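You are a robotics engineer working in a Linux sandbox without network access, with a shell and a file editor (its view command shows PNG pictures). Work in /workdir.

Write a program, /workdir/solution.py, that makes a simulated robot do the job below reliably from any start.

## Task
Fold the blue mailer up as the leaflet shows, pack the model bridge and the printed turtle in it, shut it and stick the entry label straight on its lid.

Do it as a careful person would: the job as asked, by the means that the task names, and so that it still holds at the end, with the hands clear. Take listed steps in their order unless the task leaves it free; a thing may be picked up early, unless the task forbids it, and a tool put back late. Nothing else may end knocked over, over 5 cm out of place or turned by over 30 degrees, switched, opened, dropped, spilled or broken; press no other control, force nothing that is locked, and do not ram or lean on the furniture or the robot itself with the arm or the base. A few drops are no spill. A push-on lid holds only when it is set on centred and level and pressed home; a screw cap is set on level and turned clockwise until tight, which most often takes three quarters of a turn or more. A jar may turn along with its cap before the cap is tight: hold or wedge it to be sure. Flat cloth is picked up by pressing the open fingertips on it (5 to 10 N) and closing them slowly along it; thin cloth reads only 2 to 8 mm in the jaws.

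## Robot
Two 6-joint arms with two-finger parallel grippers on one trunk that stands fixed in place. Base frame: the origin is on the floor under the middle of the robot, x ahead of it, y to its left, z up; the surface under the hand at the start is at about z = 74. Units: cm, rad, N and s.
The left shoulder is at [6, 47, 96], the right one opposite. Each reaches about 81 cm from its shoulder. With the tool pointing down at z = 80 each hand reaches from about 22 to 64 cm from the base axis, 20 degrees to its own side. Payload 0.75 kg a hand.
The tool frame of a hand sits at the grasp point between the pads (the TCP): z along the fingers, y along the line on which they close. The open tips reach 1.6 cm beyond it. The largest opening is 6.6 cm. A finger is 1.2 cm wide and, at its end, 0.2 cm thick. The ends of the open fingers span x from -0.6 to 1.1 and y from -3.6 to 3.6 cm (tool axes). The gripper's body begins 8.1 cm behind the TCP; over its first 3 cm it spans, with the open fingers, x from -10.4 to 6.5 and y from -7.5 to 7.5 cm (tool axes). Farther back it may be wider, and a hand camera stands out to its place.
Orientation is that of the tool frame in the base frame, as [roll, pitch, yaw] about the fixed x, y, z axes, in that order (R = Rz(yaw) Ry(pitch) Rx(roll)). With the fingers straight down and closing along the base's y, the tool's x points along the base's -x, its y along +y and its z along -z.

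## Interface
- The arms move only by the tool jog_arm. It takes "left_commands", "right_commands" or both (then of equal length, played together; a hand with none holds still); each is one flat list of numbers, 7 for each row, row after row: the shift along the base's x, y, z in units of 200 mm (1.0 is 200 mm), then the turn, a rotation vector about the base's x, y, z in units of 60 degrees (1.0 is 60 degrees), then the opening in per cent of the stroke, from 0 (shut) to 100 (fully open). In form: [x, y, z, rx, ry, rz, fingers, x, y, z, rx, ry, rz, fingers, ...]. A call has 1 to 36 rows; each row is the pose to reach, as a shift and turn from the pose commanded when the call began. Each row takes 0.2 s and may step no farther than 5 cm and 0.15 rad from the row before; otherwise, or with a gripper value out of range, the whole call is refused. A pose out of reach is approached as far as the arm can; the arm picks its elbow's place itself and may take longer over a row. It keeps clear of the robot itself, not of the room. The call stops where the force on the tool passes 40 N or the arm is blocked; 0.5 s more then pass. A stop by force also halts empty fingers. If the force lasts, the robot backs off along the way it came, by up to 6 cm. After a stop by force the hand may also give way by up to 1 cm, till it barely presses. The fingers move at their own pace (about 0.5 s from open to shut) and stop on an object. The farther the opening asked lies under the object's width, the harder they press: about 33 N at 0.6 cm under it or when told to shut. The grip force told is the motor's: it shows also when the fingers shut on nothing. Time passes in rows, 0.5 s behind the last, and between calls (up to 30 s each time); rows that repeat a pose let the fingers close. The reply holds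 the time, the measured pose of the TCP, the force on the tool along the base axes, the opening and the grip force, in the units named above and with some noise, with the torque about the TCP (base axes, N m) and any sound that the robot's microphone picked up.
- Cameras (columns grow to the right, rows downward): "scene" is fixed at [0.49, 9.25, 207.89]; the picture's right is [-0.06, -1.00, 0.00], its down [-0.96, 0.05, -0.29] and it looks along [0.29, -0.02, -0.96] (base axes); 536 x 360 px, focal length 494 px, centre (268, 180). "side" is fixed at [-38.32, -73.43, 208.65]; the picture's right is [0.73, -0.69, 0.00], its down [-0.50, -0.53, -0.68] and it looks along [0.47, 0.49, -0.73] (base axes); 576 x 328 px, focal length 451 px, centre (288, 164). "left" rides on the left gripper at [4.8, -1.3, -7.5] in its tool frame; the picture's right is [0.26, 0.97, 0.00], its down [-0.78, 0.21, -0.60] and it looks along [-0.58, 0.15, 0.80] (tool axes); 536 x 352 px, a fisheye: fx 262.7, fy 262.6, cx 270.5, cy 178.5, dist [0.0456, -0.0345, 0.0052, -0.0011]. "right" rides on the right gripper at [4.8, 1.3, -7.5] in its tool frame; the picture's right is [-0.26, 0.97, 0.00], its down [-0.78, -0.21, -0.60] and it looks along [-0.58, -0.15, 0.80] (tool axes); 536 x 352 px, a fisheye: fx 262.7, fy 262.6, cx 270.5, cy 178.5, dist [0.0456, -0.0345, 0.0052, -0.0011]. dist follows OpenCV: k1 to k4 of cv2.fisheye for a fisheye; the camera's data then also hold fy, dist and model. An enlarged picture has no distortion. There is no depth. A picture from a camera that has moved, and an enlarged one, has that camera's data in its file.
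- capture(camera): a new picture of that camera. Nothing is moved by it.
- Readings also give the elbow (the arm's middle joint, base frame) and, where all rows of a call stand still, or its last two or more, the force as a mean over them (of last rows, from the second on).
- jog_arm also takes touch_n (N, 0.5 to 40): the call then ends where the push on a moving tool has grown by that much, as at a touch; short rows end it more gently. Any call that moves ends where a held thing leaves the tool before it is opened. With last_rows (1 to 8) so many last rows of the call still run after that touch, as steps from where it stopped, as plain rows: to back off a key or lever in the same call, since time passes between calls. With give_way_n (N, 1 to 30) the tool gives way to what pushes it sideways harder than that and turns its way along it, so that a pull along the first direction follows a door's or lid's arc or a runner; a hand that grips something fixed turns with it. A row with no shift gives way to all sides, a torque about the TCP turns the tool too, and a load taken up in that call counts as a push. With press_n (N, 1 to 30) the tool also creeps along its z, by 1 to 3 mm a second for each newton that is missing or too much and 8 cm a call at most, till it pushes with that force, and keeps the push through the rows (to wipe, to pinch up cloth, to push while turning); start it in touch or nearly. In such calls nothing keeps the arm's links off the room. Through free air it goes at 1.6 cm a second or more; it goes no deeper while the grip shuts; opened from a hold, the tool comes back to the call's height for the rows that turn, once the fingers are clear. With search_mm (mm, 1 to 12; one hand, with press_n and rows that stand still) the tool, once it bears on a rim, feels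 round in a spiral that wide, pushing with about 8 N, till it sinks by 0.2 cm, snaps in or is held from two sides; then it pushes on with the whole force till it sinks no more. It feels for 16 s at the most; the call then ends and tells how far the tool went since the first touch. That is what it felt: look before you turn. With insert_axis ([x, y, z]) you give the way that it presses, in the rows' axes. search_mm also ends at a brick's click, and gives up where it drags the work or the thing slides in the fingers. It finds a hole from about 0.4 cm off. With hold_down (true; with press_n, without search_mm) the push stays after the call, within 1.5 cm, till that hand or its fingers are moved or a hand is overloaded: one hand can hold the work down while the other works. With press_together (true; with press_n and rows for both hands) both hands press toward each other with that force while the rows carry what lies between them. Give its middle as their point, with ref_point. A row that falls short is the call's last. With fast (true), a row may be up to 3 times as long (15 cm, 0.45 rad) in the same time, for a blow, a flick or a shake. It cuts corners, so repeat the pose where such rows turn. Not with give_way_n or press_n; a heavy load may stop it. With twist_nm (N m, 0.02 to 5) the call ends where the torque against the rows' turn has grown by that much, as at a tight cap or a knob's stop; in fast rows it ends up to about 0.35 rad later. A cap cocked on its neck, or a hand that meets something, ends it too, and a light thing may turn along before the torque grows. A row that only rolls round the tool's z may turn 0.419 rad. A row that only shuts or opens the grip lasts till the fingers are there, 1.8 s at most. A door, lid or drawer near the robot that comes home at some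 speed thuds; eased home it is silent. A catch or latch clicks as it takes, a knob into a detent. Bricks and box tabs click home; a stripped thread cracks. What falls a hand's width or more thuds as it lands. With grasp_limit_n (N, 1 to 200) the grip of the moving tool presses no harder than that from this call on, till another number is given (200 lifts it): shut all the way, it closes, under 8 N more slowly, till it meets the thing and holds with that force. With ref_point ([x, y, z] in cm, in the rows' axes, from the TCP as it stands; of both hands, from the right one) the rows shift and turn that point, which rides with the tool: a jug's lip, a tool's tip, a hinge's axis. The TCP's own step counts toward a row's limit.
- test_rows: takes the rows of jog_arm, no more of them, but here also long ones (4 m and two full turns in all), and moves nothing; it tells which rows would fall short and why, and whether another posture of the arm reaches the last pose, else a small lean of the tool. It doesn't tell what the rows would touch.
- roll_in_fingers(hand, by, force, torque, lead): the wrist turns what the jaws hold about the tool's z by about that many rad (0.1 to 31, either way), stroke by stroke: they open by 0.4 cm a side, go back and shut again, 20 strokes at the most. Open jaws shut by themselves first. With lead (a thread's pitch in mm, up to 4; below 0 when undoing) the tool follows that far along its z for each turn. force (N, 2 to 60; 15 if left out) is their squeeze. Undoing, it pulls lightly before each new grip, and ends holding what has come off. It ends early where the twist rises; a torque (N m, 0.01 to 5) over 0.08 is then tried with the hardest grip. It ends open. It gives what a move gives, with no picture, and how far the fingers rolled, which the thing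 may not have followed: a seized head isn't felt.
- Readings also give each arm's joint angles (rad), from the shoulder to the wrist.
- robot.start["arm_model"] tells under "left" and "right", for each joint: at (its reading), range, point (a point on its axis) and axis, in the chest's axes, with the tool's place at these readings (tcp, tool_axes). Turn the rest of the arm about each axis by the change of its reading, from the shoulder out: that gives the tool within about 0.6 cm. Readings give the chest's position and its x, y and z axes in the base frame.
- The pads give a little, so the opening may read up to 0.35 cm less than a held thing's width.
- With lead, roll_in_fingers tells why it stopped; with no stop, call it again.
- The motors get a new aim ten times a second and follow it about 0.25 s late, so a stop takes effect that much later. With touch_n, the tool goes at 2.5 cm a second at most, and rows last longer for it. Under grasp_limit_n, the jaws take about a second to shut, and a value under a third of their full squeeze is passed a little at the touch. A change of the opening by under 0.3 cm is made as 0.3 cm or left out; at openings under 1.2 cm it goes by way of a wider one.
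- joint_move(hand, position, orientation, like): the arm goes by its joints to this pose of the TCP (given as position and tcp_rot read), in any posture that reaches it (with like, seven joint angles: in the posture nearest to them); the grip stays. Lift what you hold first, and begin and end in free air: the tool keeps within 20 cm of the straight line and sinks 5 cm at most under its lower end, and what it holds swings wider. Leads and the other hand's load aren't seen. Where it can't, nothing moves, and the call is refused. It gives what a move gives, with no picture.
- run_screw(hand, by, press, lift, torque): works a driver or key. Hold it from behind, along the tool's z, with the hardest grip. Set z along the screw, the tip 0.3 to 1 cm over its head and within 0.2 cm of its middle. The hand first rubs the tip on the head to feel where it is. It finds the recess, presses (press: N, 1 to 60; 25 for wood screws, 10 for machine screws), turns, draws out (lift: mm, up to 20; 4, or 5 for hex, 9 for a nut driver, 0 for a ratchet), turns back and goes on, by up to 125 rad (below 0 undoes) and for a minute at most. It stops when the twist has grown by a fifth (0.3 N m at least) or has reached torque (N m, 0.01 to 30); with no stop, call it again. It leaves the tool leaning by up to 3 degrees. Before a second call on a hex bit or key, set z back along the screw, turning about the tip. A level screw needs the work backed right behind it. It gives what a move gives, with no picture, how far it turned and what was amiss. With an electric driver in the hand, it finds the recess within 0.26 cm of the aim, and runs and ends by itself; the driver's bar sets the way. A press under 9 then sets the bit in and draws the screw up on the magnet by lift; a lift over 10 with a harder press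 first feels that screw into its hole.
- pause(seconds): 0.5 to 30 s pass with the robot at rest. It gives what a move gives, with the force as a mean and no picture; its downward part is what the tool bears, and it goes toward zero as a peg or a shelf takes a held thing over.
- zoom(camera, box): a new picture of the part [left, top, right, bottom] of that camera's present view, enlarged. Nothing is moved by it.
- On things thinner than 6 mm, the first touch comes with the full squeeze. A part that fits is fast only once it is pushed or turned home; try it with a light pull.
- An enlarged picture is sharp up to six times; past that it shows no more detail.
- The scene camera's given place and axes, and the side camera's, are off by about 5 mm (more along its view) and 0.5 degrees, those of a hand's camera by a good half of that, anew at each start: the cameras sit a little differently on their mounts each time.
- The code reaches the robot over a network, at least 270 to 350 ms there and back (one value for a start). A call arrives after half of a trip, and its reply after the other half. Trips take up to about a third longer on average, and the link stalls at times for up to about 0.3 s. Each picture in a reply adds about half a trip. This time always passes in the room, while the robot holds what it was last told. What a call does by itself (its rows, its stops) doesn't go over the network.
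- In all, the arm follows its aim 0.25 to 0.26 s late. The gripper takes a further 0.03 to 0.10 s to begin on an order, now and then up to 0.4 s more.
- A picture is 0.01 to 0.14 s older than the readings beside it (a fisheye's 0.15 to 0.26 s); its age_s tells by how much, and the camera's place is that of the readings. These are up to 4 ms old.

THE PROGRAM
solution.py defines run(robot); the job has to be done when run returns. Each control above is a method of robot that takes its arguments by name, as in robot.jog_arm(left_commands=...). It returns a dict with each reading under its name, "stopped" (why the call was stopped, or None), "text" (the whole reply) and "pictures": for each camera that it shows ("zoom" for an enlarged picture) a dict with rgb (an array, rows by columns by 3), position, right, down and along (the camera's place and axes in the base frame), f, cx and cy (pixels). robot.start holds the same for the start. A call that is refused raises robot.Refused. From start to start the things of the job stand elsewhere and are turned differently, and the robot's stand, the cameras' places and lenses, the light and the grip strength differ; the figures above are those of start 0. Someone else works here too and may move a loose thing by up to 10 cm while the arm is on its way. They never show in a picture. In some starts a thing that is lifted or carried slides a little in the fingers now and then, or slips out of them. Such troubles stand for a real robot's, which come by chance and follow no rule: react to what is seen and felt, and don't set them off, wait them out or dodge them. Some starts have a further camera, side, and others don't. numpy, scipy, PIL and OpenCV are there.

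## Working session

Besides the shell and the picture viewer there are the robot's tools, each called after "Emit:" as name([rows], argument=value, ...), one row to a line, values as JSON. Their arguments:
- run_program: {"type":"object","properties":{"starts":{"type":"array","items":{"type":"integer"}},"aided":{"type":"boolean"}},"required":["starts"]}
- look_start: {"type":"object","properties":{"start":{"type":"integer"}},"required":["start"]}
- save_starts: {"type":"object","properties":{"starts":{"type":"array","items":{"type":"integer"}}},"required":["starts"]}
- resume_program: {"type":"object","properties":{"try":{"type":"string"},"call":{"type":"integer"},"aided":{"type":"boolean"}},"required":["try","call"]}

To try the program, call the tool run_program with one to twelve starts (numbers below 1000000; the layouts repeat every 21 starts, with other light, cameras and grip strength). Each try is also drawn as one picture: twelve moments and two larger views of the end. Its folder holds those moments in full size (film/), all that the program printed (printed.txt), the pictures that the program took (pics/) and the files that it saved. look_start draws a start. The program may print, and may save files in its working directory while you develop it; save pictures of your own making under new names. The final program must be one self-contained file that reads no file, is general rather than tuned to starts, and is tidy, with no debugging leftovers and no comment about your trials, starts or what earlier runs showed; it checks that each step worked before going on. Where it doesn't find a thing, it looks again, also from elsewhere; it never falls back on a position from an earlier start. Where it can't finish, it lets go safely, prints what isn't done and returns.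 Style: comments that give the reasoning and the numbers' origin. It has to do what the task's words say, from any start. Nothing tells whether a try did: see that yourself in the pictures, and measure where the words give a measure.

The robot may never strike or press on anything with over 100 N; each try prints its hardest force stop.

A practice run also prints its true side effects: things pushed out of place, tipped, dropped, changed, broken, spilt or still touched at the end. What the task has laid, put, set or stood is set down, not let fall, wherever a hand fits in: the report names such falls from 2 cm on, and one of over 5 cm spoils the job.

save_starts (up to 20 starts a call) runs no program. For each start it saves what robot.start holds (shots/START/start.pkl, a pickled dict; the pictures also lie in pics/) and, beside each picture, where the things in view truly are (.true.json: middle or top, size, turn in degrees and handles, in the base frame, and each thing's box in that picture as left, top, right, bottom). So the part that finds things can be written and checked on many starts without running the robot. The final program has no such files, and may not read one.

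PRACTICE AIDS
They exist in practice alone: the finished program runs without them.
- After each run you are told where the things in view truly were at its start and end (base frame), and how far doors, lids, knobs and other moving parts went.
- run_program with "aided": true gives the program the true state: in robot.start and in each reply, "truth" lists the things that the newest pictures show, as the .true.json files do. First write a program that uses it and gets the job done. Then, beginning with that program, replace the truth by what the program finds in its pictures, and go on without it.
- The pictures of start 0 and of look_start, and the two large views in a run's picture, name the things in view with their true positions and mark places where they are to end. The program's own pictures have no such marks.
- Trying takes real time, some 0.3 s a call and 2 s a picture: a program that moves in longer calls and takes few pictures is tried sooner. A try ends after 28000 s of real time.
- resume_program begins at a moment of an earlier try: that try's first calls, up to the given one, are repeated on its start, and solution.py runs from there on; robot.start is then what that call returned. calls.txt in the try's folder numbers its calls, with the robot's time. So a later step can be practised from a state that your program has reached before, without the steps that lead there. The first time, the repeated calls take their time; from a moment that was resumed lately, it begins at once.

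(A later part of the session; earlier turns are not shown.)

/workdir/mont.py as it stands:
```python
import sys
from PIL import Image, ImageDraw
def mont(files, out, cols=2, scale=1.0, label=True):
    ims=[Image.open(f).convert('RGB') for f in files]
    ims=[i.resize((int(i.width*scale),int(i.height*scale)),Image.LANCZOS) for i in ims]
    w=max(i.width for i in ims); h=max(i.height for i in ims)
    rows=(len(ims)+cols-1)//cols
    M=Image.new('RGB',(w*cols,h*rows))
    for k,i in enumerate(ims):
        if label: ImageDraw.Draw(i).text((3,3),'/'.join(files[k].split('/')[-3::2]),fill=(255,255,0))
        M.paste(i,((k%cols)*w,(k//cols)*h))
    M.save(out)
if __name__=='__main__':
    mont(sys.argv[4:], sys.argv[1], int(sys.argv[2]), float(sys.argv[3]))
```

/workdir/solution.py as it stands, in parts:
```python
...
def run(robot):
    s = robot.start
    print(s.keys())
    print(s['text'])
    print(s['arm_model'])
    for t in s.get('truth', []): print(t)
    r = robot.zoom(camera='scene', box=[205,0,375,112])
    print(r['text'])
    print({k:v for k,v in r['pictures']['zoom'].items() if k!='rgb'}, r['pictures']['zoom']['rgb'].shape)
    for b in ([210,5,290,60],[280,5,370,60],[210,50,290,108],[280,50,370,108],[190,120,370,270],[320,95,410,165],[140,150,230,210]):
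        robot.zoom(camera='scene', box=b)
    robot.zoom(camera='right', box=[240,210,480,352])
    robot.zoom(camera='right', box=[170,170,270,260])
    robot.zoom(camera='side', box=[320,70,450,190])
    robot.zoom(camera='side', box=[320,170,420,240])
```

View /tmp/a.png

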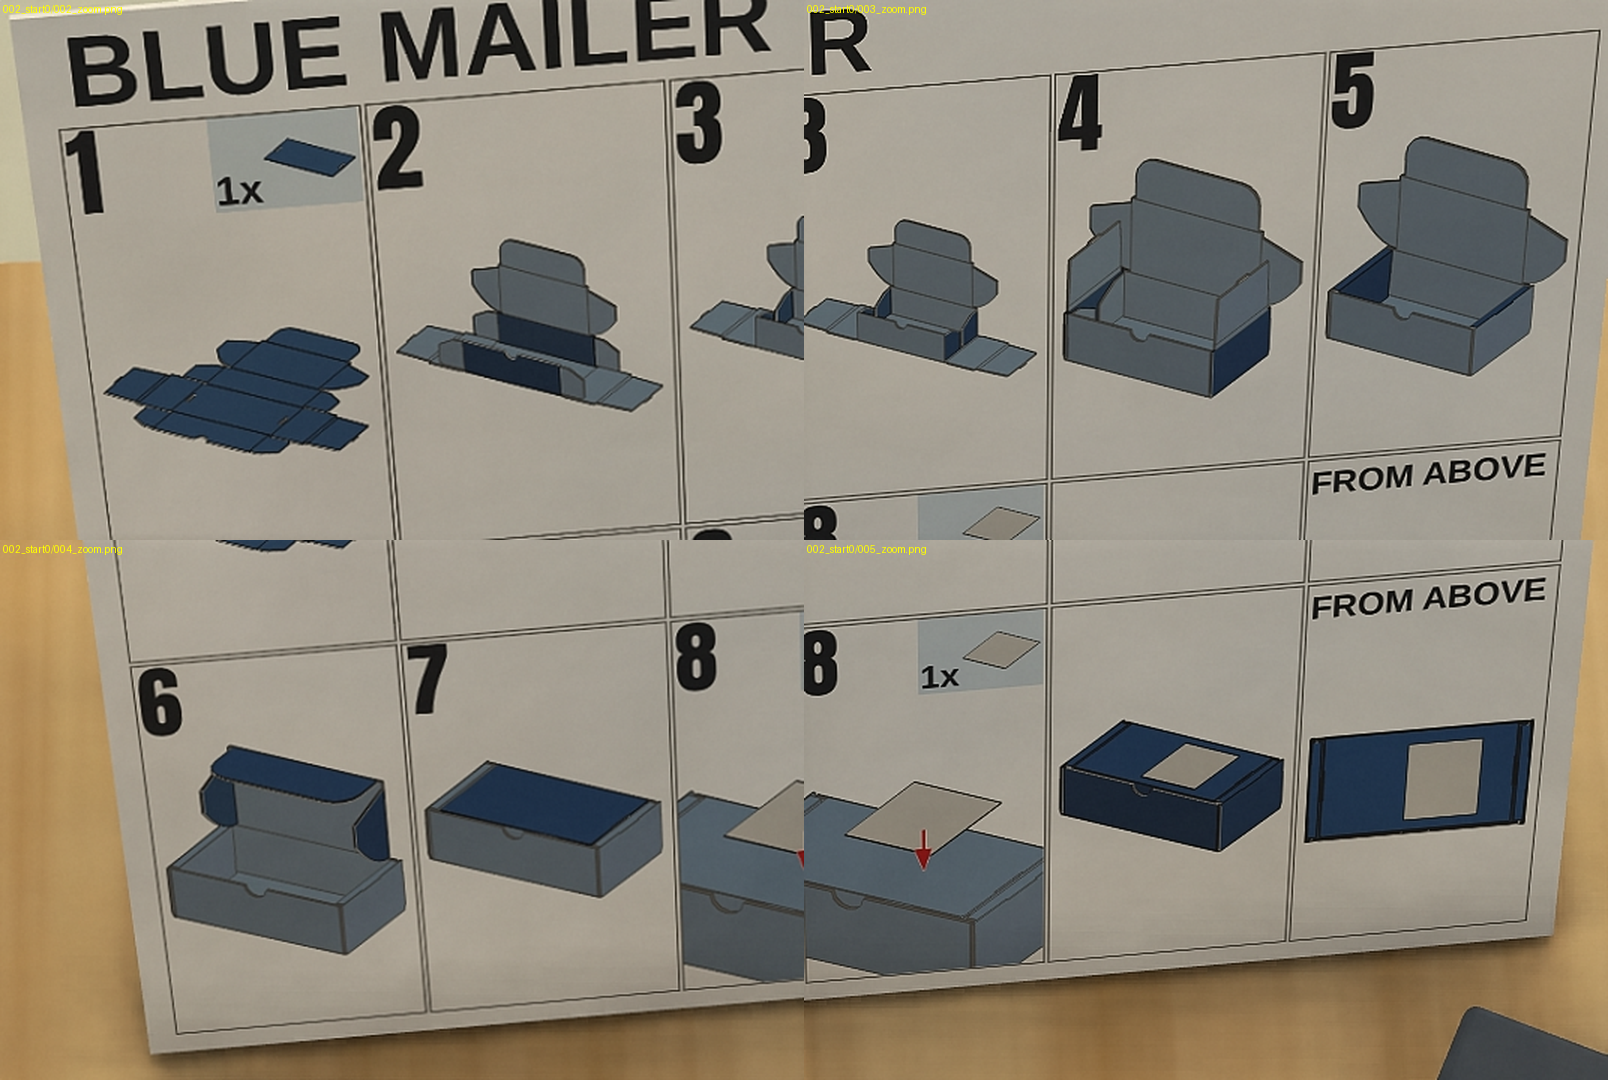

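View /tmp/b.png

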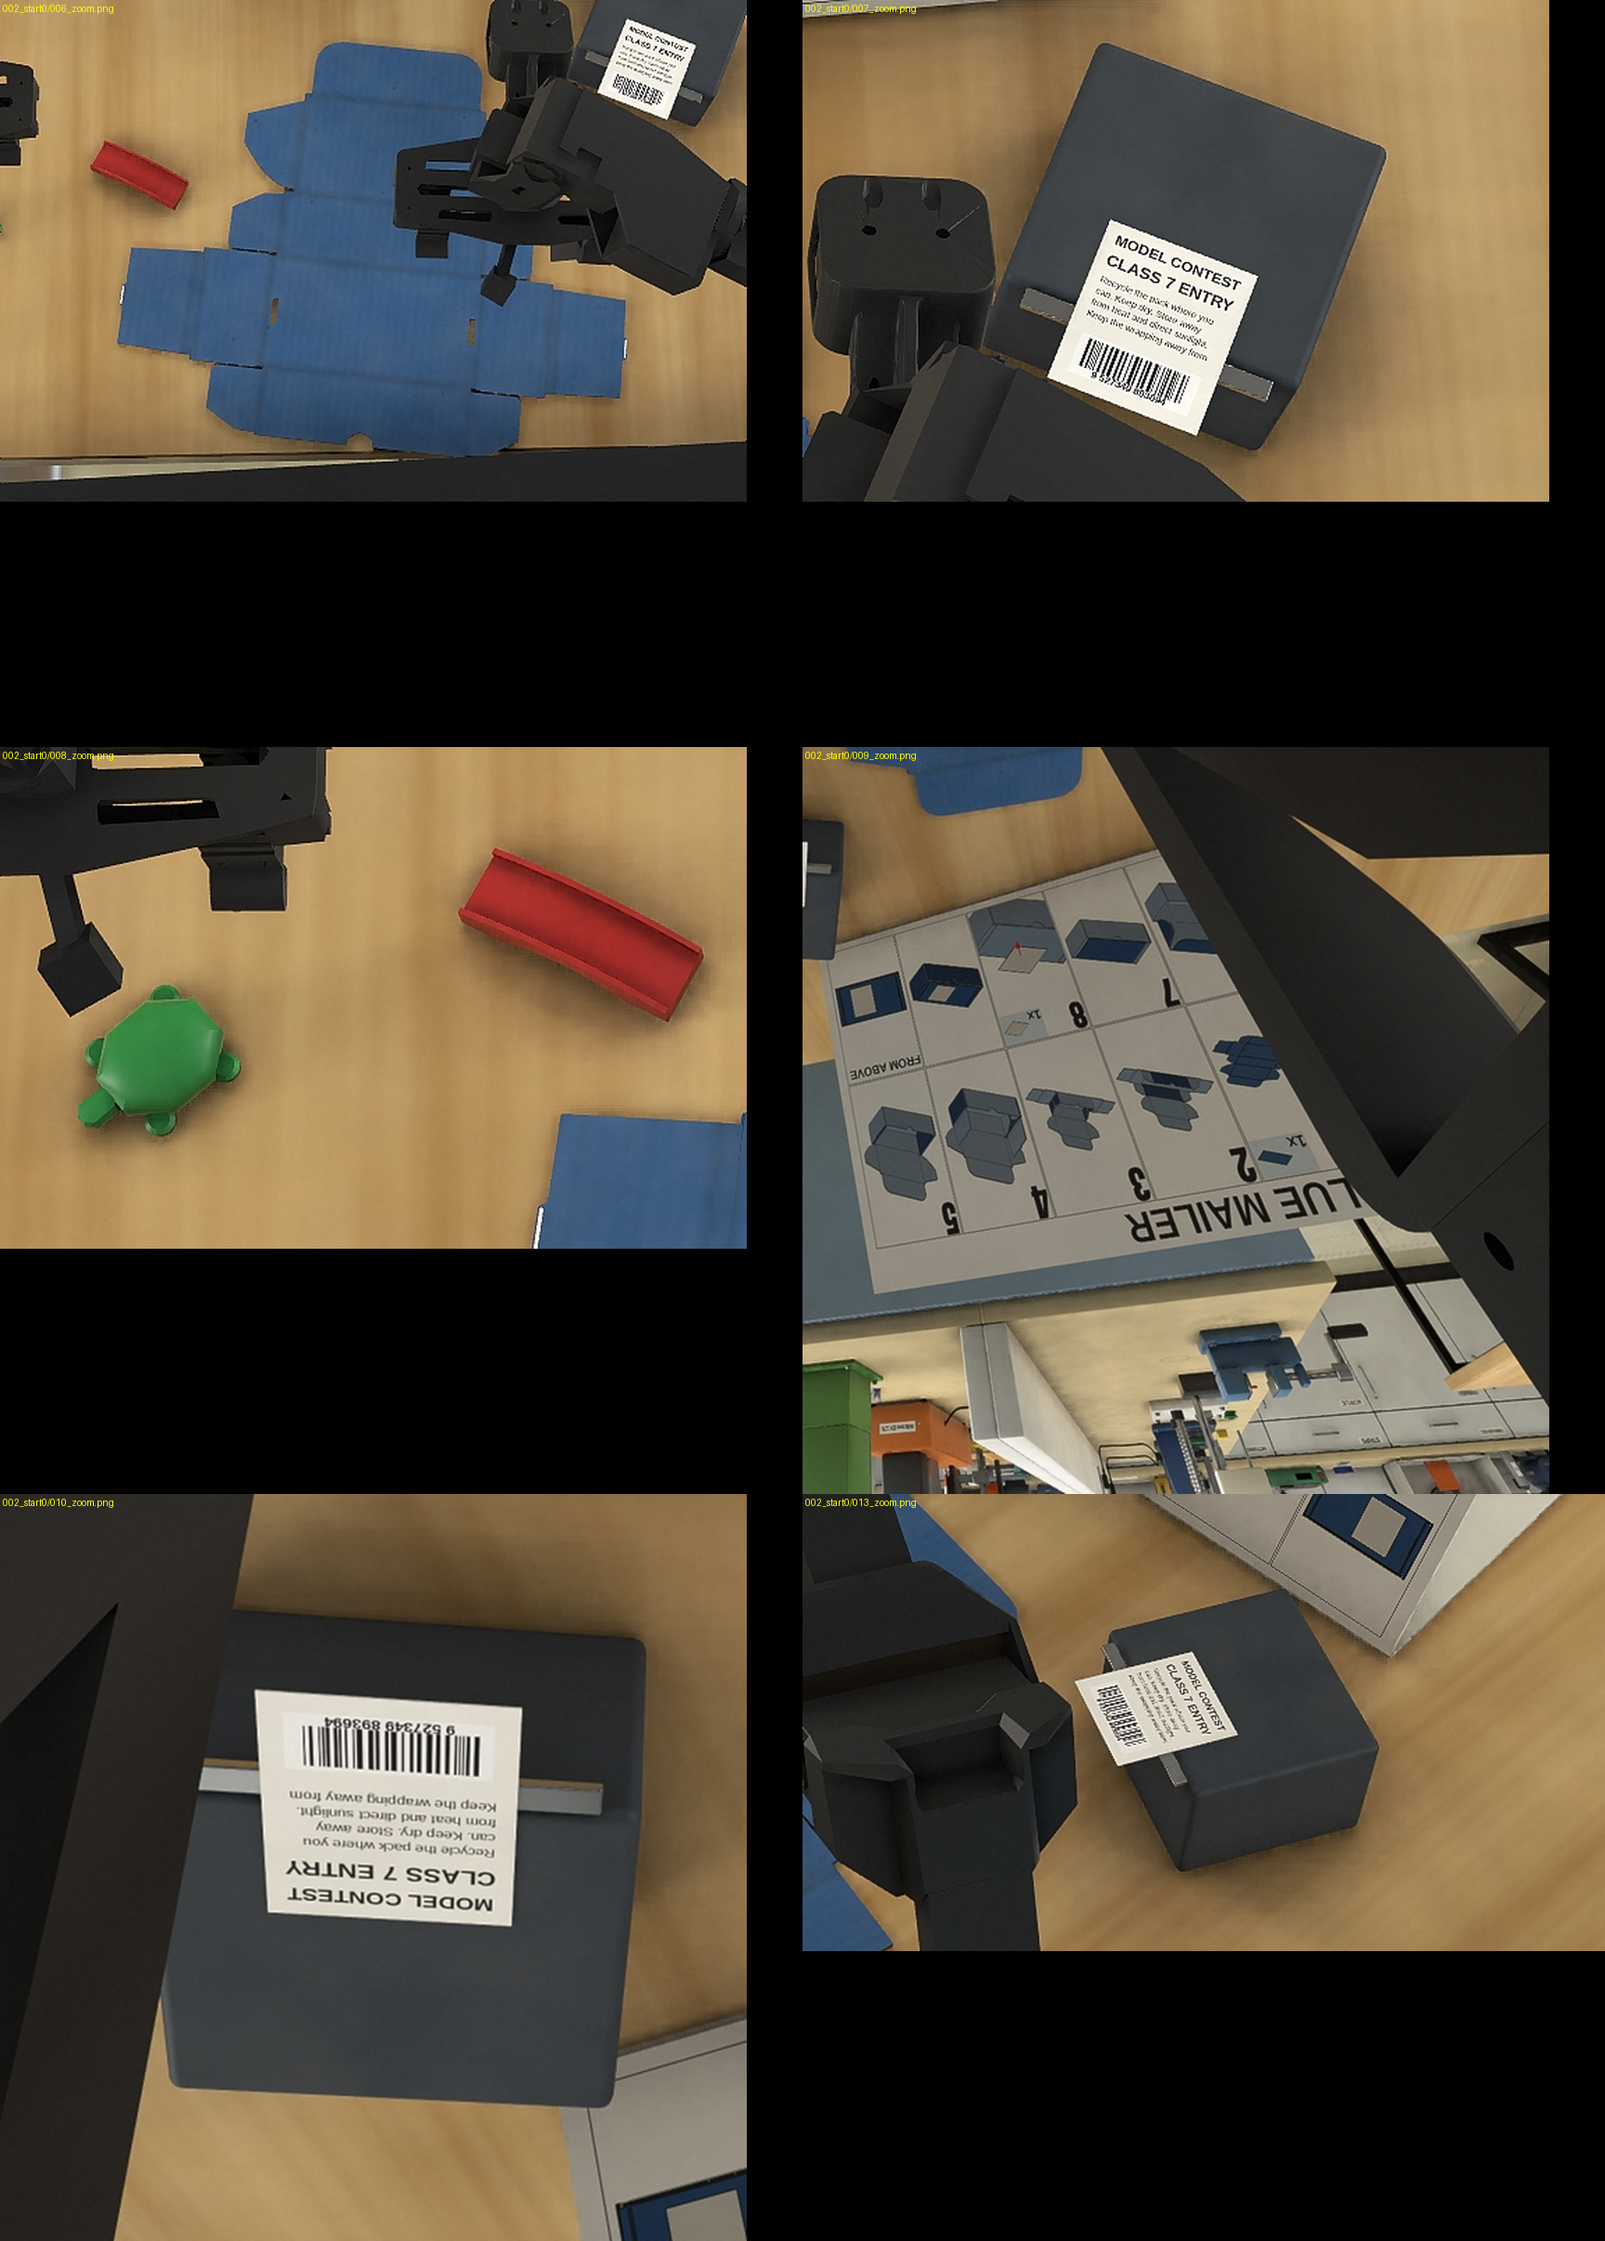

